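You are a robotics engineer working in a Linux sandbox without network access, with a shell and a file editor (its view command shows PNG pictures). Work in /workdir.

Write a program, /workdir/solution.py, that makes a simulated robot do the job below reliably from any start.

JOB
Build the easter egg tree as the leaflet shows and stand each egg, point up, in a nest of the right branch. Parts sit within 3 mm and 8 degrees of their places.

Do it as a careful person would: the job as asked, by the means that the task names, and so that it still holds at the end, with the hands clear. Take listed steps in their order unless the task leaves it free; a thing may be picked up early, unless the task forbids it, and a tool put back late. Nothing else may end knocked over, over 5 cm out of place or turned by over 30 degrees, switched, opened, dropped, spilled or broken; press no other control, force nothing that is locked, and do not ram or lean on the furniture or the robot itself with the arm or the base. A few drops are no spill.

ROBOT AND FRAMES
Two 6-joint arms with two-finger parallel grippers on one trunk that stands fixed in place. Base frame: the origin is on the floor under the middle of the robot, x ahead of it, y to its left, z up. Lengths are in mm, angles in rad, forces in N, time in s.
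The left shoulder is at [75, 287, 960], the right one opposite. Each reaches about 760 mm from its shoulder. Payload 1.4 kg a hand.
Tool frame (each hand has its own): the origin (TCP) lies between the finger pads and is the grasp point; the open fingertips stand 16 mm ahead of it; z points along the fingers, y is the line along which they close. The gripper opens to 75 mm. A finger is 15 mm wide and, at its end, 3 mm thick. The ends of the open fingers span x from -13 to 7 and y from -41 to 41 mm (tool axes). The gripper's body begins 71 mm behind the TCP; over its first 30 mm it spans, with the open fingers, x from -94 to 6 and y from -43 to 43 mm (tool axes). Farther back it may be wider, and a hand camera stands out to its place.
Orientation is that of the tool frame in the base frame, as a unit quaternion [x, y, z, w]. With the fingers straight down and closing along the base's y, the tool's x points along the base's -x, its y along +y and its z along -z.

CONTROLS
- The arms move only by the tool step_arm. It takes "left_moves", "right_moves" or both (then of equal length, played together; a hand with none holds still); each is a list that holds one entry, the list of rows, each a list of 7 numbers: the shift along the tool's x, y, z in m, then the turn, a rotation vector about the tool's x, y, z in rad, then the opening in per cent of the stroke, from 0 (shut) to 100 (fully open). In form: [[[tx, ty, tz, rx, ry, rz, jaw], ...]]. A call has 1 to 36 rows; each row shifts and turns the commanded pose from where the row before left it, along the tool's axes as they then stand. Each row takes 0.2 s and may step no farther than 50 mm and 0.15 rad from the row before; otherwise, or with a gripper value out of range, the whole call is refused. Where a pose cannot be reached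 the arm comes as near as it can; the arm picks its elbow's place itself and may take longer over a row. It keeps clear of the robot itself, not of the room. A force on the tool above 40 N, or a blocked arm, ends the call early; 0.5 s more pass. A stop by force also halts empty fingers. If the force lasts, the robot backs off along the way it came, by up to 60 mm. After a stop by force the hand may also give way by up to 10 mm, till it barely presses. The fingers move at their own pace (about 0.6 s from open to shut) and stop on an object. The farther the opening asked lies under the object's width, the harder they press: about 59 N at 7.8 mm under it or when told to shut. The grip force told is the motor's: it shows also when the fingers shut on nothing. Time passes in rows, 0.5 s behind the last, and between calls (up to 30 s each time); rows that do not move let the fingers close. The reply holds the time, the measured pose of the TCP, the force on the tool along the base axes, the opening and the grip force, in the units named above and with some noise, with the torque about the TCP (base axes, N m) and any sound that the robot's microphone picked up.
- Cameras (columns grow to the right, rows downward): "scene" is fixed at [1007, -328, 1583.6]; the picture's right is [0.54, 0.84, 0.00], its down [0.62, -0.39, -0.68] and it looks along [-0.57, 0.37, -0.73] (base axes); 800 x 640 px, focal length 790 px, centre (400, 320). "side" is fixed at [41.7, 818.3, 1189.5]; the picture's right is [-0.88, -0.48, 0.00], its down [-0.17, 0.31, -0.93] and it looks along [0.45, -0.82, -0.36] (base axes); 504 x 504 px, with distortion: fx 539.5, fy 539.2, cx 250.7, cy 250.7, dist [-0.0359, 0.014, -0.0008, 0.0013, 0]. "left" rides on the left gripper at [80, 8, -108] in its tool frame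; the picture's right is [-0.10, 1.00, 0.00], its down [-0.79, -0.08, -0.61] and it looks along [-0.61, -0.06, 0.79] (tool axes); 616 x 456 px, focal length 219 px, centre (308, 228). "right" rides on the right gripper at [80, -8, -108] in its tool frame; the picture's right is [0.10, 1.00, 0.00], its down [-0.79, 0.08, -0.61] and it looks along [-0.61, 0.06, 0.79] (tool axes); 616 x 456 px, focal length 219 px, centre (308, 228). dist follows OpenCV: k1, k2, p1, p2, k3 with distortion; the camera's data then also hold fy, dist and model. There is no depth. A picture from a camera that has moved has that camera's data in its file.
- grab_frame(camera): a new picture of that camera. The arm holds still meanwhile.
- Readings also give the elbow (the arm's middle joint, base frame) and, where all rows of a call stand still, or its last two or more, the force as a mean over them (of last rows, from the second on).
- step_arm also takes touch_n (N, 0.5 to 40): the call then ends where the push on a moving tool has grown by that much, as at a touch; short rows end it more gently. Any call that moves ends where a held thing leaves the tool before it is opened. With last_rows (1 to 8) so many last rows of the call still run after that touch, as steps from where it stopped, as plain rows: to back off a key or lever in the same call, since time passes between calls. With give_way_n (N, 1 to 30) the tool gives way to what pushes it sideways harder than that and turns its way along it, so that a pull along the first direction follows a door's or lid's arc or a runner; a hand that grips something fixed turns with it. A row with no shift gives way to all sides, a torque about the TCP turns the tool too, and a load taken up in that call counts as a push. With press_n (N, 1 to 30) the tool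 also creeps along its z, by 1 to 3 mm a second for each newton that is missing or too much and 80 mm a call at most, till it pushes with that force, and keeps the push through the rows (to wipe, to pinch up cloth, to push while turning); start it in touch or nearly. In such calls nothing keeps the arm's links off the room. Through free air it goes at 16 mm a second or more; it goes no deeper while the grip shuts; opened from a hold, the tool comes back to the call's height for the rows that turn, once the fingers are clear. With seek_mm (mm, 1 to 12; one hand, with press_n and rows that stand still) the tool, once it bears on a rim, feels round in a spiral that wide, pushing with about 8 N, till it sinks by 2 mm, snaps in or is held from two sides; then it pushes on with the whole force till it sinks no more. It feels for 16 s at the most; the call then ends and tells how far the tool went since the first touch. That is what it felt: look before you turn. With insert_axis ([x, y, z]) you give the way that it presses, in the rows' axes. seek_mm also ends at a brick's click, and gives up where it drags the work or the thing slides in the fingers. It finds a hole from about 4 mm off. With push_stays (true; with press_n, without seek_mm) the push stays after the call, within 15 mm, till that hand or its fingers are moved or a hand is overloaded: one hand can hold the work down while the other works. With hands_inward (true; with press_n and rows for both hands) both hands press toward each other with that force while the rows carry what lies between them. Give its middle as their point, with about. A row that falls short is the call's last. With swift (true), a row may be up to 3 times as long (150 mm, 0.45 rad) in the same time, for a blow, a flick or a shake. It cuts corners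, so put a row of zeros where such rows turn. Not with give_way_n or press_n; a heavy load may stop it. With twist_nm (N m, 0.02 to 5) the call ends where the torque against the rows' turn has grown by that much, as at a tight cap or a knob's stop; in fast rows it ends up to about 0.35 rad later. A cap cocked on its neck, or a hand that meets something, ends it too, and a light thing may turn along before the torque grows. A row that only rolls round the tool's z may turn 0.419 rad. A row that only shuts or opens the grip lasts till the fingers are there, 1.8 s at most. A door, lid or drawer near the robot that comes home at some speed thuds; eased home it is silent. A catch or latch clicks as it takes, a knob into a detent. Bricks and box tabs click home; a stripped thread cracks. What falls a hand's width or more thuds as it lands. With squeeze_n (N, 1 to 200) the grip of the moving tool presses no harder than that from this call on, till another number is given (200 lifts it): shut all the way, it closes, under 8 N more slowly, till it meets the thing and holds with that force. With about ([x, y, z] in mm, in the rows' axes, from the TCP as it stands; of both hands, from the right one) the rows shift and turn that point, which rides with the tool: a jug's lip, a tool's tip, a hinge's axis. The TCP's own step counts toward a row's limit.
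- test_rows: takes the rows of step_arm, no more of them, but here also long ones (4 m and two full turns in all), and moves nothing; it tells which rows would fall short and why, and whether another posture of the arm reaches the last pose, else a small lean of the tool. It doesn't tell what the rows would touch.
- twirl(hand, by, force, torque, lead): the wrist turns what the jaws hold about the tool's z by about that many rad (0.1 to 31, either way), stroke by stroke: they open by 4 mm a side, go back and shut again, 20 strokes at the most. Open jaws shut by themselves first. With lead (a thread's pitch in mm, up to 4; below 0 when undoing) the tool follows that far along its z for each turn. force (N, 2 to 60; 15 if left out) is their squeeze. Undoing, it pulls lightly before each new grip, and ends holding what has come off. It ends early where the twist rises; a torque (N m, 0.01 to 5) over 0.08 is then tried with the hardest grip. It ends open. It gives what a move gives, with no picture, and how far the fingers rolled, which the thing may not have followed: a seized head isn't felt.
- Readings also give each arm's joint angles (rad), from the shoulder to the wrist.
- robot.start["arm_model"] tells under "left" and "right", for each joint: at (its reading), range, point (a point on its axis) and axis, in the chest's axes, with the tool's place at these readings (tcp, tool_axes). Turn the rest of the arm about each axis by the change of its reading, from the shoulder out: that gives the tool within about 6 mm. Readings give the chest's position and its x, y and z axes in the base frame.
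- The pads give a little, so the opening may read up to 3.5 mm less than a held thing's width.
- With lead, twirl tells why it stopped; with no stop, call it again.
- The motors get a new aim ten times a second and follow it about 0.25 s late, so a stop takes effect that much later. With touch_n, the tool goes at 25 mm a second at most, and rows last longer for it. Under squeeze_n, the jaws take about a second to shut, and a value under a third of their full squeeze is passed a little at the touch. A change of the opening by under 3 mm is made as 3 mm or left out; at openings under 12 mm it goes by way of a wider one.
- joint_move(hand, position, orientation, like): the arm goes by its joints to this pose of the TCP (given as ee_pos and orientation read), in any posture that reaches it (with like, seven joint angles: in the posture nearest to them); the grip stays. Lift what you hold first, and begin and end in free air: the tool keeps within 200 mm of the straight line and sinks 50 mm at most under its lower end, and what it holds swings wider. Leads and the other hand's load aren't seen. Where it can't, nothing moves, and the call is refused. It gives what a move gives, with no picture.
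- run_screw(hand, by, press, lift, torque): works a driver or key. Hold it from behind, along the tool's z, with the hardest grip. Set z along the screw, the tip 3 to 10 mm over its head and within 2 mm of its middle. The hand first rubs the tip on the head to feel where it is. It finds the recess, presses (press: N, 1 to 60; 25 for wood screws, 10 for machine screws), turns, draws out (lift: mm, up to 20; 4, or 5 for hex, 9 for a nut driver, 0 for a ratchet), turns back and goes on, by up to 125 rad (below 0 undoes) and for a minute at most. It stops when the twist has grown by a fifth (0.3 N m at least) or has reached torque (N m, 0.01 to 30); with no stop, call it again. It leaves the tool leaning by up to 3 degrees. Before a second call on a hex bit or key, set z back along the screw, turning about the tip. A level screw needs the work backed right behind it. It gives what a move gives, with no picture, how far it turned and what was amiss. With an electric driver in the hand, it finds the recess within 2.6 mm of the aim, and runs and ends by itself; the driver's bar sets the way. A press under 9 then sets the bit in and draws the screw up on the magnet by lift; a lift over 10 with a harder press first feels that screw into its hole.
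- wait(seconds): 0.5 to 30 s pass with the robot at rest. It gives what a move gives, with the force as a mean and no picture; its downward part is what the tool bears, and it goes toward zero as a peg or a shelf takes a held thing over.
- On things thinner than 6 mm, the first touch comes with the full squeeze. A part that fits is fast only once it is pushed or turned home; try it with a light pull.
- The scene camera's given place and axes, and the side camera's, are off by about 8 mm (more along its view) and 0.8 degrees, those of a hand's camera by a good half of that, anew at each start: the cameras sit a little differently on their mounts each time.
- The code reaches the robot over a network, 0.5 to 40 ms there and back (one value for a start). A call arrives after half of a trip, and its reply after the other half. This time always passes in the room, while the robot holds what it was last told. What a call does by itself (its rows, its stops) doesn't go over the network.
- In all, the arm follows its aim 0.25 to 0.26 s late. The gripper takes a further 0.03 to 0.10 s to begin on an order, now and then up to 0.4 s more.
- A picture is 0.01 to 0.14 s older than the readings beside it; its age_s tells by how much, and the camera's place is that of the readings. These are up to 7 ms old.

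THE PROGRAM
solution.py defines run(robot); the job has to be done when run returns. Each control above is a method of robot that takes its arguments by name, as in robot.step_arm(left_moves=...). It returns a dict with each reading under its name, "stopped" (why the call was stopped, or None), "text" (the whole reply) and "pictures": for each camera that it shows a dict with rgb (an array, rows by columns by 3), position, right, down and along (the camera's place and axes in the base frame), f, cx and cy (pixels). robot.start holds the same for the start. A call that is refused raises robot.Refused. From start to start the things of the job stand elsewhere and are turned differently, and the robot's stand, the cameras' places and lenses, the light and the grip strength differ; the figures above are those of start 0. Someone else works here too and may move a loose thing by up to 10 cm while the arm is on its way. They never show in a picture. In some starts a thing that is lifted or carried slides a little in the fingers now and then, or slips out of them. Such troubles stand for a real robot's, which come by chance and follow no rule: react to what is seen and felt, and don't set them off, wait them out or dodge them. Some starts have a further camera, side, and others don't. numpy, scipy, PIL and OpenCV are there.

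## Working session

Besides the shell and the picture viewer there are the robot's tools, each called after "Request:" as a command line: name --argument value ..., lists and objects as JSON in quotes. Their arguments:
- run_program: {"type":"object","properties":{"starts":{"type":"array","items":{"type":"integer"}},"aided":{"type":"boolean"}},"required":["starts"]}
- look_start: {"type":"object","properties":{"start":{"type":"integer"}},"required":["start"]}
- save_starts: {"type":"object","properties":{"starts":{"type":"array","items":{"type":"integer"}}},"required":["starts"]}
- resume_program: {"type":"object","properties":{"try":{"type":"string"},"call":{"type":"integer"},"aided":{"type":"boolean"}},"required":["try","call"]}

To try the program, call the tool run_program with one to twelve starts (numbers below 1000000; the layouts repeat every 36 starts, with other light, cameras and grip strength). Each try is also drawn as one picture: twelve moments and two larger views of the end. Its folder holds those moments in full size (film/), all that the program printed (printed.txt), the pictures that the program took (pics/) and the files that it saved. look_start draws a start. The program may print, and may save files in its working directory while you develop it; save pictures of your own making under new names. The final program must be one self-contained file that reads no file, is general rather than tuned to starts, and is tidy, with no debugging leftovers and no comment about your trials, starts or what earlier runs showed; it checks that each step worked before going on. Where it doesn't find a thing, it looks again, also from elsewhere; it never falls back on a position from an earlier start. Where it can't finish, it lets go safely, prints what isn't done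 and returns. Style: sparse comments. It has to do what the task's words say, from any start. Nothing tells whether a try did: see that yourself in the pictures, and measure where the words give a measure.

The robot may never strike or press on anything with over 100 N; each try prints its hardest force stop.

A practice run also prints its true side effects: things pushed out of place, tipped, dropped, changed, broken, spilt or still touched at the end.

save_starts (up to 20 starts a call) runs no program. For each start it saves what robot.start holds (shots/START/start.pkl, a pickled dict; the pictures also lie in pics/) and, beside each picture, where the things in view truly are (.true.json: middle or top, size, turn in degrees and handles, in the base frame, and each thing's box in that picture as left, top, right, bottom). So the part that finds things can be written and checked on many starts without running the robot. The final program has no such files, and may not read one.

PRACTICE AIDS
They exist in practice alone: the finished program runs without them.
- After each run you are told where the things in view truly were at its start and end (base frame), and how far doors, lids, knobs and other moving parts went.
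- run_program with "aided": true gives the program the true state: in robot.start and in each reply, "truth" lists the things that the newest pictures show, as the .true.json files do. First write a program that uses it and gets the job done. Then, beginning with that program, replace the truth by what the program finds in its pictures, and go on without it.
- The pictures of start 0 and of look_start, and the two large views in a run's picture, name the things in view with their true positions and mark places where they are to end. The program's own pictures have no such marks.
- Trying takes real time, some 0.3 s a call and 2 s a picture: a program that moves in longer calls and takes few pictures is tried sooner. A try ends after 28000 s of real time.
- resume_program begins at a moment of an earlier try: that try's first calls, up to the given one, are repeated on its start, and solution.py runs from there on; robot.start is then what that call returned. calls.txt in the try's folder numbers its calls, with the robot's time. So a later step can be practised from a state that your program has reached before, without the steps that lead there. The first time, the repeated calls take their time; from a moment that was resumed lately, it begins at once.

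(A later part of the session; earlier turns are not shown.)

```bash
cd /workdir; cat src/e_plan.py
```

```text
# ---------------------------------------------------------------- planning

CEILING, LEVERS = 1040, np.array([450, 450, 330, 220, 160, 90])
FINGER = np.array([(6.5, 16), (-7, 16), (-26, -11)])


def downward(swing, tilt):
    """The fingers pointing down, then tilted about their closing line (below 0: the camera goes low) and swung round."""
    return turn(2, swing) @ np.diag([-1.0, 1, -1]) @ turn(1, tilt)


def apart(a, b):
    return cdist(a[:, :3], b[:, :3]) - a[:, 3:] - b[:, 3]


class Room:
    """What is in the way: the solids of some things, and some balls."""

    def __init__(self, things, balls=np.zeros((0, 4))):
        placed = [(thing.T, solid) for thing in things for solid in thing.solids]
        self.bounds = np.array([[*apply(T, solid.centre), solid.radius] for T, solid in placed]).reshape(-1, 4)
        self.planes, self.balls = [solid.planes @ inv(T) for T, solid in placed], balls

    def gap(self, balls, least=25.0):
        near = apart(self.bounds, balls) < least
        for i in np.flatnonzero(near.any(1)):
            some, planes = balls[near[i]], self.planes[i]
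            least = min(least, ((some[:, :3] @ planes[:, :3].T + planes[:, 3]).max(1) - some[:, 3]).min())
        return apart(self.balls, balls).min(initial=least)


def fixture(points, parent, stuff='grip'):
    thing = Thing('fixture', np.eye(4), np.ones(6))
    thing.parent, thing.solids = parent, [Solid(points, stuff, UNSEEN)]
    return thing


def part_balls(kind, T):
    return np.c_[apply(T, skin(kind)[0][::2]), np.ones(len(skin(kind)[0][::2]))]


def grasps(kind, T, ways):
    """Ways to hold a part that rests at T, in families that come to the same where it may be set down in `ways` turns.

    A hold gives the tool's pose in the part's axes and the point and width between the pads; a rough one is unfit for pegs.
    """
    lying, families = lean(T) > 0.8, {}
    swings, tilts = np.arange(0, 360, 360 / max(ways, 24)), range(-90, 36, 10 if ways < 30 else 5)
    if lying:
        swings = np.arctan2(T[2, 1], T[2, 0]) / DEG + np.array([0, 180, -15, 15, 165, 195])
        tilts = [sign * tilt for sign in (-1, 1) for tilt in (35, 42, 48, 55, 62, 75, 90, 105, 120)]
    # The point between the pads, the height that the fingertips stay above, the width, roughness, swings and tilts.
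    if kind in REACH:
        holds = [((0, 0, 7), 2.5, 24.6, False, (0, 180), tilts)]
        holds += [((x, 0, 9), 2.5, 45.8, True, (30, 150, 210, 330), (-20, -35, -50)) for x in (-REACH[kind], REACH[kind])]
    elif kind == 'bird':
        holds = [((0, 0, 50.5), 0, 58, True, (90, 270), tilts) if lying else ((0, 0, 37), 27, 14.8, False, (0, 180), tilts)]
    elif kind == 'trunk piece':
        holds = [((0, 0, 21 if lying else 24), 6, 27, False, swings, tilts)]
    else:
        holds = [((0, 0, 24.5), 14.5, 42, False, swings, tilts)]
    bottom = apply(T, np.concatenate([solid.points for solid in SHAPES[kind]]))[:, 2].min()
    for point, clear, width, rough, swings, tilts in holds:
        for swing, tilt in product(swings, tilts):
            R, depth = downward(swing * DEG, tilt * DEG), 3
            for M, spare in ((T[:3, :3] @ R, apply(T, point)[2] - bottom - 2.5), (R, point[2] - clear)):
                if M[2, 2] < -0.45:
                    depth = max(depth, ((-FINGER @ M[2, ::2]).max() + abs(M[2, 1]) * (width / 2 + 12) - spare) / -M[2, 2])
            grasp = SimpleNamespace(T=pose(point - R[:, 2] * min(depth, 14), R), point=point, width=width, rough=rough)
            turns = (swing + 0.01) * ways // 360
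            families.setdefault(rounded(upright((0, 0, 0), -turns * 2 * np.pi / ways) @ grasp.T), []).append(grasp)
    return list(families.values())


def rounded(T):
    return (np.rint(T[:3] * [50, 50, 50, 2] + 0.01) + 0.0).tobytes()


def strain(q):
    """A cost for postures near the ends of the joints' ranges, and for a stretched arm."""
    if q is None:
        return np.inf
    return (np.maximum(0.2 - np.minimum(q - LOWEST, HIGHEST - q), 0) ** 2).sum() * 60 + max(load(q)[1] - 1.45, 0) ** 2 * 40


class Rater:
    """Rates the tool's poses at a place and straight above it, by the arm's posture and the room round the hand."""

    def __init__(self, things, supports):
        self.room, self.floor, self.known = Room([thing for thing in things if thing not in supports]), Room(supports), {}

    def __call__(self, arm, T, opening, lift, least=0):
        key = arm, opening, lift, rounded(T)
            self.known[key] = self.rate(arm, T, hand_balls(opening), lift, least)

    def rate(self, arm, T, hand, lift, least):
        postures, cost = [arm.joints(shifted(T, UP * up)) for up in (0, lift)], 0
        if postures[0] is None or postures[1] is None:
            return np.inf
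        for q in (*postures, np.mean(postures, 0)):
            balls = arm.balls(q, hand)
            gap = min(self.room.gap(balls, 14), self.floor.gap(balls[balls[:, 3] > 5], 14))
            if gap < least + 3 or self.floor.gap(balls, 0) < least:
                return np.inf
            cost = max(cost, strain(q) + ((14 - gap) / 4) ** 2 + q[4] ** 2 / 2)
        over = arm.joints(shifted(T, UP * (lift + 40)))
        roofed = over is not None and self.room.gap(arm.balls(over, hand), 8) < 8
        return cost + 5 * roofed + (T[2, 0] + 0.2) ** 2 * 2 + max(q[0] * arm.sign, 0)


def route(arm, goal, room, hand, effort):
    """Joint angles, one a row, that take the arm to the goal well clear of the room but for both ends; or None."""
    rng, ends = np.random.default_rng(0), [(balls, room.gap(balls)) for balls in (arm.balls(q, hand) for q in (arm.q, goal))]
    front = np.flatnonzero(hand[:, 3] < 2)

    def free(q):
        balls = arm.balls(q, hand)
        margin = min([20] + [gap - 1 + 0.15 * max(np.linalg.norm((balls - end)[front], axis=1).max() - 35, 0) for end, gap in ends])
        return balls[0, 2] < CEILING and room.gap(balls, margin) >= margin

    def between(a, b, step):
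        return np.linspace(a, b, int(np.linalg.norm(arm.balls(a, hand) - arm.balls(b, hand), axis=1).max() / step) + 2)[1:]

    def grow(tree, aim):
        """Lengthen the tree's nearest path toward the aim as far as it is free."""
        path = min(tree, key=lambda path: np.linalg.norm((path[-1] - aim) * LEVERS))
        way = list(takewhile(free, between(path[-1], aim, 8)))
        if way:
            tree.append(path + way[-1:])
        return way and way[-1]

    trees, aim = ([[arm.q]], [[goal]]), goal
    for turn_no in range(effort):
        near, far = trees[turn_no % 2], trees[1 - turn_no % 2]
        reached = [] if aim is None else grow(near, aim)
        if len(reached) and np.array_equal(grow(far, reached), reached):
            break
        if rng.random() < 0.6:
            step = rng.normal(size=3) * rng.choice([10, 40]) + UP * rng.choice([20, 70])
            aim = arm.joints(shifted(arm.tool(far[rng.integers(len(far))][-1]), step))
        else:
            aim = np.clip(rng.dirichlet([1, 1, 1]) @ [arm.q, goal, arm.home] + rng.normal(size=6) * 0.3, LOWEST, HIGHEST)
    else:
        return None
    corners = trees[0][-1] + trees[1][-1][::-1]
    marks, q, rows = [q for a, b in zip(corners, corners[1:]) for q in between(a, b, 30)], arm.q, []
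    while marks:
        k = next((k for k in range(len(marks) - 1, 0, -1) if all(map(free, between(q, marks[k], 8)[::-1]))), 0)
        spent = 0
        for q in between(q, marks[k], 4):
            spent += 4 / np.clip(1.6 * room.gap(arm.balls(q, hand)), 8, 40)
            if spent >= 0.9:
                rows, spent = rows + [q], 0
        marks, rows = marks[k + 1:], rows + [q]
    return rows


def vantages(arm, target, worth):
    """Postures with the target in the camera's view, the best first: near, and with a line of sight of high worth."""
    found = []
    for bearing, out, up, aside, tilt in product(range(0, 360, 30), (70, 120, 180, 260), (40, 90, 150), (0, -35, 35, -70, 70), (0, -20, -40)):
        T = pose(target + turn(2, bearing * DEG) @ (-out, 0, up), downward((bearing + aside) * DEG, tilt * DEG))
        camera = T @ arm.mount
        x, y, z = apply(inv(camera), target)
        if abs(x) < 0.95 * z and -0.7 * z < y < 0.45 * z and T[2, 3] < 1030:
            q, ray = arm.joints(T), target - camera[:3, 3]
            if strain(q) < 1:
                found.append(((worth(unit(ray)) if worth else 1) * 200 / max(np.linalg.norm(ray), 190) - 0.06 * np.linalg.norm(q - arm.q), q))
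    return [q for _, q in sorted(found, key=lambda pair: -pair[0])]
```

```bash
cd /workdir; sed -n 1,360p src/f_job.py
```

```text
# ---------------------------------------------------------------- the job

BOARD_LEVEL, NEST_FLOOR = 752.0, 5.7
STACK = ['trunk piece', 'long branch', 'trunk piece', 'middle branch', 'trunk piece', 'short branch', 'bird']
PARTS = ['foot', *REACH, *EGGS, *EGGS, 'trunk piece', 'trunk piece', 'trunk piece', 'bird']
SYMMETRY = {'trunk piece': 4, 'bird': 1, **dict.fromkeys(REACH, 2)}
HOVER, SLACK = 32, 10


def opening_for(grasp):
    return min(grasp.width + 18, STROKE)


def middle(part):
    return apply(part.T, skin(part.kind)[0].mean(0))


class Site:
    """Where a part is to sit: a pose on a base, which the part enters from `depth` above, in any of `ways` turns."""

    def __init__(self, base, local, depth, ways, supports):
        self.base, self.local, self.depth, self.ways, self.supports = base, local, depth, ways, supports
        self.lift, self.play = (depth + 14, 1.5) if base.kind in REACH else (depth + 22, 0.8)

    def level(self, way=0, up=0):
        return self.base.levelled() @ self.local @ upright(UP * up, way * 2 * np.pi / self.ways)

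    def at(self, way=0, up=0):
        """The part's pose: plumb, but where the site is while the tree leans."""
        return shifted(self.level(way, up), ((self.base.T - self.base.levelled()) @ self.local)[:3, 3])

    def offset(self, part):
        return inv(self.base.T @ self.local) @ part.T

    def near(self, part):
        centre = skin(part.kind)[0].mean(0)
        return np.linalg.norm(apply(self.offset(part), centre) - centre) < 22

    def holds(self, part, lenience=1.0):
        """A part is straight once it is down on its peg; an egg either stands on its flat end or lies well over."""
        off = self.offset(part)
        return (np.linalg.norm(apply(off, UP * 20) - UP * 20) < 5 * lenience and lean(off) < 11 * DEG
                and abs(wrap(heading(off), 2 * np.pi / self.ways)) < 7 * DEG * lenience)

    def seat(self, part):
        """Take a part to sit as its peg or its nest allows."""
        off = self.offset(part)
        T = self.base.T @ self.local @ upright((*np.clip(off[:2, 3] * 0.7, -self.play, self.play), 0), heading(off))
        part.put(T, (0.5, 0.5, 0.15, 0.2, 0.2, 1.5), self.supports[-1])
        self.place = part.local[:3, 3]


class Job:
    def __init__(self, robot):
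        self.robot, self.arms = robot, [Arm(robot, 'left'), Arm(robot, 'right')]
        self.board = Thing('board', upright((450, 0, BOARD_LEVEL)), np.ones(6))
        self.furnish()
        self.overseer = Body(camera(robot.start['pictures']['scene']), (10, 10, 10, 1, 1, 1))
        self.parts, self.tree, self.sites, self.rings, self.leads, self.views, self.seen = [], [], {}, [], [], [], {}

    def furnish(self):
        """The table, the leaflet's stand behind the board, the robot's own platform and the layer that loose parts lie in."""
        self.table = fixture(box((-230, 600), (-900, 900), (-60, -12)), self.board)
        self.apron = fixture(box((-185, 185), (-410, 410), (-14, -12)), self.board, 'table')
        self.leaflet = fixture(slab([(195, -12), (330, 255), (600, 255), (600, -12)], 450), self.board)
        self.platform = fixture(box((-300, 188), (-418, 418), (808, 884)), None)
        self.layer = fixture(box((-230, 200), (-550, 550), (0, 58)), self.board)

    @property
    def things(self):
        return [self.board, self.apron, self.platform] + self.parts + [arm.hand for arm in self.arms]

    @property
    def stack(self):
        """The parts that are threaded on the foot's peg and on each other, from the bottom up."""
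        return [part for part in self.tree[2:] if part.kind not in EGGS]

    def other(self, arm):
        return self.arms[arm is self.arms[0]]

    def holder(self):
        return next((arm for arm in self.arms if arm.held), None)

    def loose(self, kind):
        return [part for part in self.parts if part.kind == kind and part not in self.tree]

    def missing(self):
        return list((Counter(PARTS) - Counter(part.kind for part in self.parts)).elements())

    def forget(self, part):
        """Give up a part's place as known; it is the first where the part will be sought."""
        self.parts.remove(part)
        self.tree = [other for other in self.tree if other is not part]
        self.leads.append(part)
        part.put(part.T if part.parent in self.tree else shifted(part.T, UP * (BOARD_LEVEL + 20 - middle(part)[2])), np.ones(6))
        for arm in self.arms:
            arm.held = None if arm.held is part else arm.held

    # Looking

    def snap(self, arms):
        return [View(self.robot.grab_frame(camera=arm.name)['pictures'][arm.name], arm.eye) for arm in arms]

    def sight(self, arms, unsteady):
        """Take pictures and keep those whose camera can be fitted to the steady things. Returns their arms."""
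        steady = [thing for thing in self.things if thing not in unsteady and thing.parent not in [arm.eye for arm in self.arms]]
        self.views, self.seen = [], {}
        for arm, view in zip(arms, self.snap(arms)):
            arm.tone = view.balance(self.things, arm.tone)
            if view.locate(self.things, steady) > -0.25:
                arm.eye.cov, arm.eye.rest = arm.spread, arm.expected
                self.views.append(view)
            else:
                arm.predict()
        return [arm for arm in arms if arm.eye in [view.eye for view in self.views]]

    def look(self, arms):
        """Fit the cameras, the hands and the parts to new pictures. Returns the share of each outline that is borne out."""
        tipping = self.stack if len(self.stack) == len(STACK) else []
        arms = self.sight(arms, riders(self.parts, tipping[0]) if tipping else [])
        if not arms:
            return Counter()
        for part in self.parts:
            tips, turns = 0.8 * (part in tipping), 0.3 * (part.kind not in EGGS and part not in self.tree[:2])
            part.loosen((0.2, 0.2, 0, tips, tips, turns))
            if part in self.tree[2:]:
                site = self.sites[part]
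                part.tether(site.place, (0.6 * site.play, 0.6 * site.play, 0.2 + 0.6 * tips))
        wanted = self.parts + [arm.hand for arm in arms]
        self.seen = refine(self.views, self.things, [arm.eye for arm in arms] + wanted, (7, 4, 2.5, 1.5), [self.board] + wanted)
        for branch in tipping[1::2]:
            if self.seen[branch][0] > 40 and self.seen[branch][1] < 0.6:
                fit_tipping(self.views, self.things, branch)
                self.seen = refine(self.views, self.things, riders(self.parts, tipping[0]), (4, 2.5, 1.5), self.parts)
        for arm in arms:
            arm.learn()
        return Counter({thing: share for thing, (_, share) in self.seen.items()})

    def spots(self):
        """Points on the board and on the table round it where a part may rest."""
        cells = np.mgrid[-200:201:4, -560:561:4].reshape(2, -1).T
        spots = apply(self.board.T, np.c_[cells, np.where((abs(cells) < (150, 370)).all(1), 0, -12)])
        return spots[spots[:, 0] > 205]

    def seats(self, kind):
        """The sites on the tree where a lost part of this kind may have come to rest."""
        due, site = self.next_step() if self.tree else (None, None)
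        return self.nests(REACH, self.parts) if kind in EGGS else [site] * (kind == due)

    def add(self, part):
        for site in self.seats(part.kind):
            if site.near(part):
                part.put(part.T, (2, 2, 2, 5, 5, 10), site.supports[-1])
        self.parts.append(part)
        if part.kind == 'foot':
            part.put(upright(part.T[:3, 3], heading(self.board.T)), (3, 3, 0.1, 0.1, 0.1, 0.1))
            self.tree = [part, Thing('peg', part.T, (0.3, 0.3, 0.1, 0.1, 0.1, 1.5), part)]
            self.parts.append(self.tree[1])
        refine(self.views, self.things, [view.eye for view in self.views] + self.parts, (5, 3, 1.5))
        if part.kind == 'trunk piece':
            fit_spin(self.views, self.things, part)

    def search(self, trust=0.85):
        """Seek the missing parts in the newest pictures, the plainest first. What is seen but not trusted becomes a lead."""
        while self.views and self.missing():
            fits = [find(self.views, self.things, kind, self.spots(), [site.at() for site in self.seats(kind)])
                    for kind in dict.fromkeys(self.missing())]
            fits, count = sorted(filter(None, fits), key=lambda fit: -fit.trust), len(self.parts)
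            for fit in fits:
                if fit.trust > max(trust, fits[0].trust - 0.3) and Room(self.parts[count:]).gap(part_balls(fit.thing.kind, fit.T)) > -6:
                    self.add(fit.thing)
            if len(self.parts) == count:
                self.leads += [fit.thing for fit in fits if all(np.linalg.norm(middle(lead) - middle(fit.thing)) > 30 for lead in self.leads)]
                break
        self.leads = [lead for lead in self.leads if lead.kind in self.missing()]

    def review(self, trust=0.85):
        """Give up the parts that the newest pictures do not bear out, and seek them there."""
        fixed = self.tree[:2] + self.stack[:len(STACK) - 1] + [arm.held for arm in self.arms]
        for part, (count, share) in self.seen.items():
            if part in self.parts and part not in fixed:
                if part.kind in EGGS and part.parent and count > 25 and (share < 0.7 or part not in self.tree):
                    share = self.check_egg(part)
                blurred = count > 35 and share < (0.3 if part.kind == 'bird' else 0.4) and not part.parent
                if blurred or share < 0.6 and likeness(self.views, self.things, part).wrong > 0.4:
                    self.forget(part)
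        self.search(trust)

    def check_egg(self, egg):
        """See whether an egg stands upright; one that has toppled counts as loose. Returns the share borne out."""
        standing = upright((*apply(egg.T, UP * EGG_BELLY)[:2], BOARD_LEVEL))
        if egg.parent:
            standing = min((site.base.T @ site.local for site in self.nests([egg.parent.kind], [])),
                           key=lambda T: np.linalg.norm((T - egg.T)[:3, 3]))
        share = fit_tilt(self.views, self.things, egg, standing).share
        self.seen[egg] = self.seen[egg][0], share
        if egg in self.tree and self.sites[egg].holds(egg):
            self.sites[egg].seat(egg)
        elif egg in self.tree:
            self.tree.remove(egg)
        return share

    def overlook(self):
        """A picture of the whole table, with its camera fitted to the things."""
        view = View(self.robot.grab_frame(camera='scene')['pictures']['scene'], self.overseer)
        self.overseer.loosen((10, 10, 10, 1, 1, 1))
        tone = view.balance(self.things)
        view.locate(self.things, [self.board, self.apron] + self.parts)
        view.balance(self.things, tone)
        self.views, self.seen = [view], {}

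    def survey(self):
        self.board.local = find_board(View(self.robot.start['pictures']['scene'], self.overseer), BOARD_LEVEL)
        for arm in self.arms:
            arm.follow([arm.home])
        told, self.views = np.array([arm.eye.T[:3, 3] for arm in self.arms]), self.snap(self.arms)
        for arm, view in zip(self.arms, self.views):
            arm.eye.loosen((15, 15, 0, 0, 0, 2))
            arm.tone = view.balance(self.things)
            view.locate(self.things, [self.board, self.apron], np.inf)
            arm.tone = view.balance(self.things, arm.tone)
            refine([view], self.things, [arm.hand], (16, 10, 5, 2), [arm.hand])
        # Lay the scene where both cameras are nearest to their readings.
        seen = np.array([arm.eye.T[:3, 3] for arm in self.arms])
        yaw = np.angle(complex(*(told[0] - told[1])[:2]) / complex(*(seen[0] - seen[1])[:2]))
        shift = upright(told.mean(0) * (1, 1, 0), yaw) @ pose(-seen.mean(0) * (1, 1, 0))
        for body in [self.board, self.overseer] + [arm.eye for arm in self.arms]:
            body.local = shift @ body.local
        self.search()
        for arm in self.arms:
            arm.learn()
        for y in (225, -250):
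            self.examine(apply(self.board.T, (0, y, 20)), lambda ray: abs(ray[1]) + 0.2)

    def examine(self, target, worth, trust=0.85):
        """Look at a place from near by, with the arm on its side if it can, and seek the missing parts there."""
        for arm in sorted(self.arms, key=lambda arm: np.linalg.norm(arm.foot[:3, 3] - target)):
            if self.watch(arm, target, worth):
                self.look([arm])
                return self.review(trust)

    def seek(self, kinds):
        """Follow the leads, and look at one place after another until no part of these kinds is missing."""
        tour, followed = list(product((0, 1), [(0, -280), (0, 0), (0, 280), (-120, -120), (-120, 120), (0, -440), (0, 440)])), []
        overlooked = False
        while tour:
            repeats = [sum(np.linalg.norm(middle(lead) - place) < 40 for place in followed) for lead in self.leads]
            if min(repeats, default=3) < 3:
                lead = self.leads.pop(np.argmin(repeats))
                across = lead.T[:3, 1] if lead.kind == 'bird' else turn(2, min(repeats) * 2.1) @ (0.3, 0, -1)
                followed.append(middle(lead))
                self.examine(middle(lead), lambda ray: abs(ray @ across) ** 2, 0.8 - 0.13 * min(repeats))
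            elif set(kinds) & set(self.missing()):
                if len(tour) % 4 == 2 and not overlooked:
                    overlooked = True
                    self.overlook()
                    self.search(np.inf)
                    continue
                (axis, (x, y)), overlooked = tour.pop(0), False
                self.examine(apply(self.board.T, (x, y, 20)), lambda ray: abs(ray[axis]) + 0.2)
            else:
                break
        self.leads = []

    # Moving

    def load(self, arm):
        hand = hand_balls(round(max(arm.opening, arm.jaw)))
        return np.r_[hand, part_balls(arm.held.kind, inv(arm.hand.T) @ arm.held.T)] if arm.held else hand

    def obstacles(self, but):
        return [self.board, self.table, self.leaflet, self.platform] + [part for part in self.parts if part is not but]

    def room(self, arm, more=np.zeros((0, 4))):
        """What is in the arm's way: while a part is missing, that is the whole layer that it may lie in."""
        other = self.other(arm)
        balls = np.r_[other.balls(other.q, self.load(other)), more] + (0, 0, 0, 12)
        return Room(self.obstacles(arm.held) + [self.layer] * bool(self.missing()), balls)

    def way(self, arm, goal):
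        """A free way to a posture; the other arm is parked if it bars it."""
        if goal is None:
            raise Mishap(f'the {arm.name} arm cannot reach')
        other, hand = self.other(arm), self.load(arm)
        barred = apart(self.room(arm).balls, arm.balls(goal, hand)).min() < 15
        way = None if barred else route(arm, goal, self.room(arm), hand, 200)
        if way is None and abs(other.q - other.park).max() > 0.1:
            aside = route(other, other.park, self.room(other), self.load(other), 1500)
            if aside:
                other.follow(aside)
        way = way or route(arm, goal, self.room(arm), hand, 1500)
        if way is None:
            raise Mishap(f'no free way for the {arm.name} arm')
        return way

    def travel(self, arm, T):
        """Take the tool to T; where the arm is unsure of its place, look before the last stretch."""
        way = self.way(arm, arm.joints(T, 0, SPARE))
        far = [i for i, q in enumerate(way) if np.linalg.norm((arm.tool(q) - T)[:3, 3]) > 55]
        if far and arm.unsure(way[-1]) > 5:
            arm.follow(way[:far[-1] + 1])
            self.look([arm])
            way = self.way(arm, arm.joints(T, 0, SPARE))
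        arm.follow(way)

    def watch(self, arm, target, worth=None, keep_off=np.zeros((0, 4))):
        """Bring the arm's camera to a place with a clear view of the target."""
        room, hand, other, tries = self.room(arm, keep_off), self.load(arm), self.other(arm), 0
        points = target + np.array(box((-12, 12), (-12, 12), (-10, 14)))
        for q in vantages(arm, target, worth):
            if room.gap(arm.balls(q, hand)) < 22:
                continue
            fingers = Thing('hand', arm.tool(q), np.ones(6))
            fingers.solids, eye = arm.hand.solids, (fingers.T @ arm.mount)[:3, 3]
            depth = cast(self.parts + [self.platform, other.hand, fingers], eye, unit(points - eye))[0]
            if (depth < np.linalg.norm(points - eye, axis=1) - 45).sum() > 1:
                continue
            way, tries = route(arm, q, self.room(arm), hand, 150), tries + 1
            if way:
                arm.follow(way)
            if way or tries == 4:
                return bool(way)
        return False

    # Choosing holds

    def best_move(self, kind, start, site, picking, placing):
        """The easiest hold that takes a part from the pose `start` to the site, and its pose there."""
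        best, goals = SimpleNamespace(cost=np.inf), [site.at(way) for way in range(site.ways)]
        for arm, family in product(self.arms, grasps(kind, start, site.ways)):
            if family[0].rough and site.base.kind in PEGS:
                continue
            tools = [goal @ family[0].T for goal in goals]
            costs = [placing(arm, tool, family[0].width + SLACK, site.lift) for tool in tools]
            for grasp in family if min(costs) < best.cost else ():
                cost = min(costs) + picking(arm, start @ grasp.T, opening_for(grasp), HOVER) + 3 * grasp.rough
                if cost < best.cost:
                    best = SimpleNamespace(cost=cost, arm=arm, grasp=grasp, site=site, end=tools[np.argmin(costs)] @ inv(grasp.T))
        return best

    def nests(self, branches, eggs):
        """The nests of these branches that hold none of these eggs."""
        sites = [Site(branch, pose((side * REACH[branch.kind], 0, NEST_FLOOR)), NEST_TOP - NEST_FLOOR, 72, [branch])
                 for branch in self.tree if branch.kind in branches for side in (-1, 1)]
        return [site for site in sites if not any(site.near(egg) for egg in eggs if egg.kind in EGGS)]

    def stands(self, part, lying, near):
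        """Free places to put a part down and take a new hold, the nearest first."""
        rest, yaws = np.eye(4), (0, 90) if part.kind in REACH else range(0, 360, 45) if part.kind == 'bird' else (0,)
        if lying:
            rest, yaws = upright((0, 0, 0), -np.arctan2(part.T[1, 2], part.T[0, 2])) @ pose(R=part.T[:3, :3]), range(0, 360, 45)
            points = apply(rest, skin(part.kind)[0])
            rest = shifted(rest, -np.r_[points.mean(0)[:2], points[:, 2].min()])
        in_ring = part.kind in EGGS and not lying
        places = self.rings if in_ring else list(product((-120, -75, -30, 40, 105), range(-330, 331, 55), [0]))
        room, found = Room([thing for thing in self.parts if thing is not part]), []
        for p, yaw in product(sorted(places, key=lambda p: np.linalg.norm(apply(self.board.T, p) - near)), yaws):
            local = upright(p, yaw * DEG) @ rest
```

```bash
cd /workdir; sed -n 361,702p src/f_job.py; cat dev/hooks.py
```

```text
            points = part_balls(part.kind, local)[:, :3]
            ringed = not in_ring and self.rings and cdist(self.rings, points).min() < 35
            if (abs(points[:, :2]) < (145, 365)).all() and not ringed and room.gap(part_balls(part.kind, self.board.T @ local)) > 14:
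                ways = 1 if lying or part.kind == 'bird' else 2 if part.kind in REACH else 24
                found.append(Site(self.board, local, 8 * in_ring, ways, []))
        return found

    def rater(self, part, supports):
        return Rater(self.obstacles(part), [self.board, self.table, *supports])

    def plan(self, part, site):
        """The next move of a part toward its site: straight there, or to where a better hold can be taken."""
        @cache
        def rater(*supports):
            return self.rater(part, supports)

        def move(start, supports, goal):
            return self.best_move(part.kind, start, goal, rater(*supports), rater(*goal.supports))

        def via(best, stands, enough, onward):
            for i, stand in enumerate(stands):
                if best.cost < enough + 12 * i / len(stands):
                    break
                first = move(part.T, under, stand)
                if first.cost + 3 < best.cost and not (stand.near(part) and np.trace(stand.offset(part)) > 3.8):
                    first.cost += 3 + onward(first.end, stand.supports)
                    best = min(best, first, key=lambda option: option.cost)
            return best

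        under, halfway, lying = part.chain()[1:3], (part.T[:3, 3] + site.base.T[:3, 3]) / 2, lean(part.T) > 0.8
        stands = self.stands(part, False, halfway)
        nests = [nest for nest in self.nests(REACH, self.parts) if not np.allclose(nest.at(), site.at())] * (part.kind in EGGS)
        best = via(move(part.T, under, site), nests + stands, 7, lambda T, on: min(move(T, on, site).cost, 12 if lying else np.inf))
        if lying and best.cost > 24:
            best = via(best, self.stands(part, True, halfway), 24, lambda T, on: 15 + min(move(T, on, goal).cost for goal in stands[:40:5]))
        return best

    # Handling

    def confirm(self, arm, part, least):
        """Look at a part that is about to be taken: someone may have moved it."""
        share = self.look([arm])[part]
        if self.views and part.kind in EGGS and not part.parent and (share < 0.75 or lean(part.T) > 0.1):
            share = self.check_egg(part)
        if share < least and not part.parent:
            self.forget(part)
        self.review()
        if part not in self.parts:
            raise Mishap(f'the {part.kind} is not where it was')

    def pick(self, part, move, site, least):
        arm, grasp, start = move.arm, move.grasp, part.T
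        planned, lying, arm.jaw = start @ grasp.T, lean(start) > 0.8, opening_for(grasp)
        self.travel(arm, shifted(planned, UP * HOVER))
        part.loosen((3, 3, 0, 0, 0, 0 if part.kind in EGGS and not lying else 5))
        for attempt in range(5):
            self.confirm(arm, part, least - 0.15 * bool(attempt))
            if part.kind == 'trunk piece' and not attempt:
                fit_spin(self.views, self.things, part)
            if site.holds(part):
                raise Mishap(f'the {part.kind} is in its place after all')
            grasp = min((other for family in grasps(part.kind, part.T, move.site.ways) for other in family),
                        key=lambda other: np.linalg.norm((part.T @ other.T - planned)[:3] * (1, 1, 1, 0.005)))
            goal = part.T @ grasp.T
            change, off = twist(inv(planned) @ goal), (goal - arm.hand.T)[:3, 3]
            if np.linalg.norm(change[3:]) > 30 * DEG or not np.isfinite(self.easiest_way(arm, part, move.site, grasp.T, grasp.width)[0]):
                raise Mishap(f'the {part.kind} is turned otherwise than it seemed')
            if abs(off @ arm.hand.T[:3, 1]) < 2 and abs(off[2]) < 1.8 and np.linalg.norm(off) < 3:
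                break
            if attempt:
                arm.hit(goal, UP * 8)
            else:
                arm.line(goal)
        arm.shut(20 if part.kind in EGGS else 40)
        if not -4.5 < arm.opening - grasp.width < 3:
            arm.open(opening_for(grasp))
            self.forget(part)
            raise Mishap(f'no hold on the {part.kind}')
        if part.kind in EGGS and not lying and not part.parent:
            place = apply(inv(self.board.T), start[:3, 3]) * (1, 1, 0)
            self.rings = [ring for ring in self.rings if np.linalg.norm(ring - place) > 20] + [place]
        # The pads bring the part to the middle between them.
        tool, point = arm.hand.T, apply(part.T, grasp.point)
        part.put(shifted(part.T, -tool[:3, 1] * apply(inv(tool), point)[1]), (1, 1, 0.4, 1.5, 1.5, 3 * (part.kind not in EGGS) + 0.1))
        arm.held = part
        self.look([arm])
        part.put(part.T, (0.3, 0.3, 0.3, 1, 1, 2), arm.eye)
        arm.line(shifted(arm.hand.T, UP * HOVER))

    def tool_for(self, arm, T):
        return T @ inv(arm.held.T) @ arm.hand.T

    def track(self, arms, slide):
        """Look, allowing for the held part having slid by about `slide` mm, and try wider if it does not fit."""
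        arm, part = arms[0], arms[0].held
        hold = part.local
        part.loosen(np.array([1, 1, 1.5, 1.7, 1.7, 1.7]) * slide)
        share = self.look(arms)[part]
        if self.views and part.kind in EGGS and (slide > 1 or share < 0.8):
            share = fit_tilt(self.views, self.things, part, part.T).share
        if self.views and share < (0.45 if part.kind == 'bird' else 0.6):
            fit_widely(self.views, self.things, part, arm.hand.T[:3, :3], (5, 0.5, 6, 2, 12, 2))
        if slide <= 1 and np.linalg.norm(twist(inv(hold) @ part.local)[3:]) > 14 * DEG:
            raise Mishap(f'the {part.kind} has turned in the fingers')

    def entry_miss(self, arm, tip):
        """How far beside the tip the shoulder alone would bring the held part's socket; its height; the shoulder's way."""
        mouth = arm.held.T[:3, 3]
        arc = np.cross(arm.before[:3, :3] @ turn(2, arm.q[0])[:, 1], mouth - apply(arm.foot, links(arm.q)[0]))
        height = mouth[2] - tip[2, 3]
        return abs((mouth - arc * height / arc[2] - tip[:3, 3]) @ tip[:3, :2]).max(), height, arc / arc[2], -arc[2]

    def enter(self, arms, site, way):
        """Line the held part's socket up with the peg and lower it over the tip, trying round about if it stands on it."""
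        arm = arms[0]
        arm.line(self.tool_for(arm, site.at(way, site.depth + 10)))
        self.track(arms, 0.3)
        for offset in [(0, 0), (0, 0), (0.9, 0.9), (-0.9, -0.9), (0.9, -0.9), (-0.9, 0.9), (2, 0), (-2, 0), (0, 2), (0, -2)]:
            def tip():
                return site.at(way, site.depth) @ pose((*offset, 0))

            for attempt in range(14):
                arm.hit(self.tool_for(arm, shifted(tip(), 3.5 * self.entry_miss(arm, tip())[2])), UP * 9)
                if self.entry_miss(arm, tip())[0] < 0.7 + 0.04 * attempt or attempt % 5 == 4:
                    self.track(arms, 0.2)
                    if self.entry_miss(arm, tip())[0] < 0.55 + 0.04 * attempt:
                        break
            miss, height, _, lever = self.entry_miss(arm, tip())
            if miss < 2.5:
                arm.dip((height + 5) / lever)
                for _ in range(2):
                    if self.entry_miss(arm, tip())[1] > -3:
                        arm.line(self.tool_for(arm, shifted(tip(), -7 * UP)), 5)
                if self.entry_miss(arm, tip())[1] < -3:
                    self.track(arms, 1)
                    if self.entry_miss(arm, tip())[1] < -2:
                        return
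            arm.line(self.tool_for(arm, shifted(tip(), 10 * UP)))
            self.track(arms, 1)
            for thing in (arm.held, self.tree[-1]):
                if thing.kind in PEGS and self.views:
                    fit_spin(self.views, self.things, thing)
        raise Mishap(f'the {arm.held.kind} does not go on to the peg')

    def lower(self, arms, site, way):
        """Take the held part down its peg or to the board."""
        arm = arms[0]
        for extra in (0.5, -0.5, -2):
            arm.line(self.tool_for(arm, site.level(way, extra)), 8)
            self.track(arms, 0.7)
            if (arm.held.T - site.at(way))[2, 3] < 2:
                return

    def nestle(self, arms, site, way):
        """Bring the held egg to the middle of the nest's floor, pressing a raised nest down until its branch is level."""
        arm, egg = arms[0], arms[0].held

        def aim(goal, tries):
            for _ in range(tries):
                arm.hit(self.tool_for(arm, goal), UP * 8)
                if (abs(egg.T - goal)[:3, 3] < (1, 1, 1.8)).all():
                    break

        arm.line(self.tool_for(arm, site.at(way, site.depth)))
        self.track(arms, 0.3)
        aim(site.at(way, 5), 3)
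        for attempt in range(8):
            raised = (site.at(way) - site.level(way))[2, 3]
            goal = site.level(way) if raised > 2 else shifted(site.at(way), UP * max(-9 - raised, 0))
            aim(goal, 3)
            if np.linalg.norm((egg.T - goal)[:3, 3]) > 12:
                break
            self.track(arms, 0.5)
            off = (egg.T - site.at(way))[:3, 3]
            if np.linalg.norm(off[:2]) < 1.3 + 0.2 * attempt and off[2] < 1.5 + 0.2 * attempt:
                return
        raise Mishap(f'the {egg.kind} does not go down into the nest')

    def easiest_way(self, arm, part, site, hold, width):
        rate = self.rater(part, site.supports)
        return min((rate(arm, site.at(way) @ hold, round(width + SLACK), site.lift, -2), way) for way in range(site.ways))

    def way_into(self, arm, site):
        cost, way = self.easiest_way(arm, arm.held, site, inv(arm.held.T) @ arm.hand.T, arm.opening)
        return way if np.isfinite(cost) else None

    def bring(self, arm, site):
        """Carry the held part to above the site, with the other arm's camera looking across. Returns the turn and the arms."""
        other, arms = self.other(arm), [arm]
        for _ in range(3):
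            way = self.way_into(arm, site)
            if way is None:
                raise Mishap(f'the {arm.held.kind} is held awkwardly')
            tool = self.tool_for(arm, site.at(way))
            self.travel(arm, shifted(tool, UP * site.lift))
            if site.base is not self.board and len(arms) == 1:
                target = site.at(way, site.depth)[:3, 3]
                across, below = unit((target - arm.eye.T[:3, 3]) * (1, 1, 0)), arm.balls(arm.joints(tool, 0, np.inf), self.load(arm))
                arms += [other] * self.watch(other, target, lambda ray: np.linalg.norm(np.cross(ray, across)), below)
            self.track(arms, 1.5)
            if arm.held.kind == 'trunk piece' and self.views:
                fit_spin(self.views, self.things, arm.held)
            self.search()
            if any(site.near(part) for part in self.parts if part.kind in EGGS and part is not arm.held):
                raise Mishap('an egg is in the way')
            slid = twist(inv(tool) @ self.tool_for(arm, site.at(way)))
            if np.linalg.norm(slid[:3]) < 8 and np.linalg.norm(slid[3:]) < 8 * DEG:
                break
        return way, arms

    def put(self, arm, site):
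        """Seat the held part in the site, let go and see how it sits."""
        part, (way, arms) = arm.held, self.bring(arm, site)
        try:
            if site.base.kind in PEGS:
                self.enter(arms, site, way)
            (self.nestle if site.depth and part.kind in EGGS else self.lower)(arms, site, way)
        except Mishap:
            arm.line(shifted(arm.hand.T, UP * site.lift))
            raise
        arm.open(arm.opening + SLACK)
        goal, held, arm.held = site.at(way), part.T, None
        free = bool(site.depth) or lean(goal) > 0.8
        part.put(pose(np.r_[held[:2, 3], goal[2, 3]], (held if part.kind in EGGS else goal)[:3, :3]),
                 (1, 1, 1, 2, 2, 3) if free else (2, 2, 0.1, 0.1, 0.1, 5), site.supports[-1] if site.supports else None)
        arm.line(shifted(arm.hand.T, UP * site.lift))
        share = self.look(arms)[part]
        if self.views and free and not (part.kind in EGGS and part.parent):
            if part.kind in EGGS:
                self.check_egg(part)
            elif share < 0.5:
                self.seen[part] = self.seen[part][0], fit_widely(self.views, self.things, part, np.eye(3), (4, 4, 8, 8, 8, 5)).share
        self.review()

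    def set_down(self, arm):
        """Put the held part on the board: upright if the hold allows it, else as it comes."""
        here = arm.held.T[:3, 3]
        for stand in self.stands(arm.held, False, here) + self.stands(arm.held, True, here):
            if self.way_into(arm, stand) is not None:
                return self.put(arm, stand)
        raise Mishap(f'there is no place to put the {arm.held.kind} down')

    def advance(self, kind, site, attempt):
        """Make one move toward having a part of this kind in the site."""
        arm = self.holder()
        if arm:
            self.track([arm], 1.5)
            return self.put(arm, site) if attempt % 2 and self.way_into(arm, site) is not None else self.set_down(arm)
        if kind == 'bird' and attempt == 0:
            for bird in self.loose(kind):
                self.forget(bird)
        self.seek([] if self.loose(kind) else [kind])
        parts = [part for part in self.loose(kind) if site.near(part)] or self.loose(kind)
        if not parts:
            raise Mishap(f'the {kind} is not to be found')
        if site.holds(parts[0], 1 + 0.1 * attempt):
            return
        # What is near the foot goes first: the branches will hang over it.
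        for part in sorted(parts, key=lambda part: np.linalg.norm((part.T - self.tree[0].T)[:2, 3])):
            move = self.plan(part, site)
            if np.isfinite(move.cost):
                break
        else:
            self.forget(part)
            raise Mishap(f'no hold takes the {kind} to its place')
        self.pick(part, move, site, (0.4 if kind == 'bird' else 0.55) - 0.03 * attempt)
        self.put(move.arm, move.site)

    def fill(self, kind, site):
        for attempt in range(12):
            try:
                self.advance(kind, site, attempt)
            except Mishap as trouble:
                print(trouble)
            arm = self.holder()
            if arm and arm.opening < 8:
                self.forget(arm.held)
            for part in self.loose(kind):
                if not self.holder() and site.holds(part, 1 + 0.1 * attempt):
                    site.seat(part)
                    self.tree.append(part)
                    self.sites[part] = site
                    return
        raise Mishap(f'the {kind} is not in its place')

    def next_step(self):
        """The kind of part that the leaflet asks for next and its site, or no kind when all are there."""
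        under = self.tree[:2] + self.stack
        if len(self.stack) < len(STACK):
            kind, owner = STACK[len(self.stack)], [part for part in under if part.kind in PEGS][-1]
            seat = PEGS[owner.kind][0] + BAR_TOP * (under[-1] is not owner)
            square = heading(inv(owner.T) @ self.board.T)
            yaw = square - wrap(square, np.pi / 2) + np.clip(wrap(square, np.pi / 2), -2.5 * DEG, 2.5 * DEG)
            yaw += np.pi / 2 * (kind in ('long branch', 'short branch'))
            return kind, Site(owner, upright(UP * seat, yaw), PEGS[owner.kind][1] - seat, SYMMETRY[kind], under[-2:])
        for kind, branch in EGGS.items():
            # The nest that is harder to reach goes first, while the other can still serve for a change of hold.
            supply = np.mean([egg.T[:3, 3] for egg in self.parts if egg.kind == kind] or [UP], 0) * (0, 1, 1)
            for site in sorted(self.nests([branch], self.tree), key=lambda site: -np.linalg.norm(site.at()[:3, 3] - supply)):
                return kind, site
        return None, None

    def inspect(self):
        """Look the tree over from both sides; an egg or the bird that does not sit right counts as loose again."""
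        arms = [arm for arm in self.arms if self.watch(arm, self.tree[0].T[:3, 3] + UP * 130, lambda ray: abs(ray[1]))]
        eggs = [part for part in self.tree if part.kind in EGGS]
        self.look(arms)
        for egg in eggs:
            if self.views and self.seen[egg][0] > 25:
                self.check_egg(egg)
        self.review()

    def build(self):
        self.survey()
        self.seek(PARTS)
        if not self.tree:
            raise Mishap('the foot is not to be found')
        for _ in range(24):
            if not self.next_step()[0]:
                self.inspect()
            if not self.next_step()[0]:
                return
            self.fill(*self.next_step())
        raise Mishap('not all parts stay in their places')

    def withdraw(self):
        for arm in self.arms:
            try:
                if arm.held:
                    self.set_down(arm)
                arm.follow(self.way(arm, arm.park))
            except Mishap as trouble:
                print(trouble)


def run(robot):
    job = Job(robot)
    try:
        job.build()
    except Mishap as trouble:
        print(f'Not done: {trouble}. Not on the tree:', ', '.join((Counter(PARTS) - Counter(part.kind for part in job.tree)).elements()))
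    job.withdraw()


# ---------------- dev hooks
import pickle as _pk, time as _tm, traceback as _tb
_LOG = open('log.txt', 'w'); _SN = []; _J = [None]; _N = [0, 0]
np.set_printoptions(precision=1, suppress=True, linewidth=220)
def dbg(*a):
    print('[%d %.0fs]' % (_N[0], _T[0]), *a, file=_LOG, flush=True)
_T = [0.0]; _TRUTH = [None]; _TR = {}; _CAP = 1150
class _Rob:
    def __init__(s, r): s.r = r; s.start = r.start; s.Refused = r.Refused
    def __getattr__(s, n):
        f = getattr(s.r, n)
        def g(**k):
            _N[0] += 1
            out = f(**k)
            _T[0] = out.get('time', _T[0])
            if n == 'grab_frame': _N[1] += 1; _TRUTH[0] = out.get('truth'); _TR[_N[1]] = out.get('truth')
            if _T[0] > _CAP: raise TimeoutError('cap')
            if out.get('stopped') or 'sound' in out.get('text', '').lower(): dbg('REPLY', n, out.get('stopped'), [l for l in out['text'].split('\n') if 'sound' in l.lower()])
            return out
        return g
def _state(job):
    bodies = [job.board] + job.parts + [a.hand for a in job.arms] + [a.eye for a in job.arms]
    return dict(bodies=[(getattr(b, 'kind', 'eye'), b.local.copy(), b.cov.copy(), bodies.index(b.parent) if b.parent in bodies else None) for b in bodies],
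                tree=[bodies.index(p) for p in job.tree], sites={bodies.index(p): (bodies.index(x.base), x.local, x.depth, x.ways, x.place) for p, x in job.sites.items() if p in bodies and x.base in bodies}, rings=list(job.rings), overseer=job.overseer.T, call=_N[0], pic=_N[1],
                arms=[{k: (v.copy() if hasattr(v, 'copy') else v) for k, v in vars(a).items() if k not in ('robot', 'eye', 'hand', 'held')} | dict(held=bodies.index(a.held) if a.held in bodies else None, reply={k: v for k, v in a.reply.items() if k not in ('pictures', 'arm_model', 'truth')}) for a in job.arms])
def _wrap(cls, name, after=None, before=None):
    f = getattr(cls, name)
    def g(s, *a, **k):
        t = _tm.process_time(); b = before(s, *a, **k) if before else None
        out = f(s, *a, **k)
        if after: after(s, out, b, _tm.process_time() - t, *a, **k)
        return out
    setattr(cls, name, g)
def _pp(T): return '%s lean %.1f hd %.1f' % (T[:3, 3], lean(T) / DEG, heading(T) / DEG)
def _short(k): return ''.join(w[0] for w in k.split()) if ' ' in k else k[:2]
_MER = []
_wrap(View, 'locate', lambda s, o, b, t, *a: _MER.append(o))
_ft = fit_tipping
def fit_tipping(views, things, thing):
    T = thing.T; _ft(views, things, thing); dbg('  tipping', thing.kind, twist(inv(T) @ thing.T)[3:] / DEG)
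_fs = fit_spin
def fit_spin(views, things, thing):
    T = thing.T; _fs(views, things, thing); dbg('  spin', thing.kind, 'by %.1f' % (twist(inv(T) @ thing.T)[5] / DEG), 'hd %.1f' % (heading(thing.T) / DEG))
_fw = fit_widely
def fit_widely(views, things, thing, *a):
    T = thing.T; s = _fw(views, things, thing, *a); d = twist(inv(T) @ thing.T)
    dbg('  wide', thing.kind, 'share %.2f' % s.share, d[:3], d[3:] / DEG); return s
_fl = fit_tilt
def fit_tilt(views, things, egg, usual):
    t = _tm.process_time(); s = _fl(views, things, egg, usual); d = inv(usual) @ egg.T
    dbg('  tilt', egg.kind, 'share %.2f q %.2f' % (s.share, s.quality), _pp(d), '%.1fs' % (_tm.process_time() - t)); return s
def _look_b(s, arms):
    _MER.clear(); _SN.append(dict(before=_state(s), arms=[a.name for a in arms])); return [a.eye.T for a in arms], [a.held.local if a.held else None for a in arms]
def _look_a(s, seen, b, t, arms):
    _SN[-1]['after'] = _state(s)
    d = [twist(inv(e) @ a.eye.T) for e, a in zip(b[0], arms)]
    hd = ['held %s %s' % (twist(inv(h) @ a.held.local)[:3], twist(inv(h) @ a.held.local)[3:] / DEG) for h, a in zip(b[1], arms) if h is not None and a.held]
    seen = s.seen
    dbg('look#%d' % (len(_SN) - 1), *['%s %.1fmm %.1fdeg m%.2f' % (a.name[0], np.linalg.norm(x[:3]), np.linalg.norm(x[3:]) / DEG, m) for a, x, m in zip(arms, d, _MER)], *hd,
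        ' '.join('%s:%d/%.0f' % (_short(k.kind), v[0], v[1] * 100) for k, v in seen.items() if v[0] > 15 and (v[1] < 0.6 or k.parent in [a.eye for a in arms] and k.kind != 'hand')), '%.1fs' % t)
_wrap(Job, 'look', _look_a, _look_b)
def _search_a(s, out, b, t, *a):
    dbg('search %.1fs' % t, 'missing', s.missing(), '; '.join('%s %s' % (_short(p.kind), _pp(inv(s.board.T) @ p.T)) for p in s.parts if p not in b))
_wrap(Job, 'search', _search_a, lambda s, *a: list(s.parts))
_wrap(Job, 'survey', lambda s, *a: (dbg('board', _pp(s.board.T), 'hands', [twist(a.mount @ a.hand.local)[:3] for a in s.arms]), _SN.append(dict(after=_state(s), arms=['left', 'right']))))
def _plan_a(s, m, b, t, part, site):
    dbg('plan %.1fs' % t, part.kind, _pp(part.T), 'cost %.1f' % m.cost, *([m.arm.name, 'to', m.site.base.kind, m.end[:3, 3], 'tilt %.0f rough %d' % (np.arcsin(m.grasp.T[2, 0]) / DEG, m.grasp.rough)] if np.isfinite(m.cost) else []))
_wrap(Job, 'plan', _plan_a)
_wrap(Job, 'entry_miss', lambda s, o, b, t, arm, tip: dbg('  miss %.2f h %.1f' % o[:2], np.round((arm.held.T[:3, 3] - o[2] * o[1] - tip[:3, 3])[:2], 2).tolist()) if _tb.extract_stack()[-3].line.startswith(('if self.entry',)) else None)
def _force(a): return np.array(a.reply[a.name + '_contact_force'])
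_wrap(Arm, 'line', lambda s, o, b, t, T, *a, **k: dbg('  line', s.name[0], 'err', (s.hand.T - T)[:3, 3], 'F', _force(s)))
_wrap(Arm, 'hit', lambda s, o, b, t, T, *a, **k: dbg('  hit', s.name[0], 'err', (s.hand.T - T)[:3, 3]))
_wrap(Arm, 'dip', lambda s, o, b, t, *a: dbg('  dip', s.name[0], 'moved', (s.hand.T - b)[:3, 3], 'F', _force(s)), lambda s, *a: s.hand.T)
_wrap(Arm, 'shut', lambda s, o, b, t, *a: dbg('  grip', s.name[0], a, s.opening, s.reply[s.name + '_gripper_force']))
_wrap(Arm, 'open', lambda s, o, b, t, *a: dbg('  open', s.name[0], a, s.opening))
_wrap(Job, 'watch', lambda s, o, b, t, arm, target, *a, **k: dbg('watch %.1fs' % t, arm.name, o, 'eye-target', arm.eye.T[:3, 3] - target))
_wrap(Job, 'travel', lambda s, o, b, t, arm, T, *a, **k: dbg('travel %.1fs' % t, arm.name, 'err', (arm.tool(arm.q) - T)[:3, 3]))
_wrap(Job, 'overlook', lambda s, *a: dbg('OVERLOOK'))
_wrap(Job, 'forget', None, lambda s, p: dbg('FORGET', p.kind, _pp(p.T)))
_wrap(Job, 'put', lambda s, o, b, t, arm, site: dbg('PUT', b.kind, 'on', site.base.kind, _pp(inv(site.at()) @ b.T), 'holds', site.holds(b), '| tree leans', np.array([lean(p.T) / DEG for p in s.tree[2:]])), lambda s, arm, site: arm.held)
_wrap(Job, '__init__', lambda s, *a: _J.__setitem__(0, s))
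_wrap(Job, 'inspect', lambda s, *a: dbg('INSPECT', '; '.join('%s %s' % (_short(p.kind), _pp(x.offset(p))) for p, x in s.sites.items() if p in s.parts)))
_print = print
def print(*a, **k):
    if 'file' not in k: dbg('>>', *a)
    _print(*a, **k)
_run = run
def run(robot):
    try:
        _run(_Rob(robot))
    except Exception:
        dbg(_tb.format_exc()); _print('CRASH', _tb.format_exc()[-300:])
    finally:
        if _J[0]: _SN.append(dict(after=_state(_J[0]), arms=[]))
        _pk.dump(_SN, open('snaps.pkl', 'wb')); _pk.dump(_TR, open('truth.pkl', 'wb'))
```

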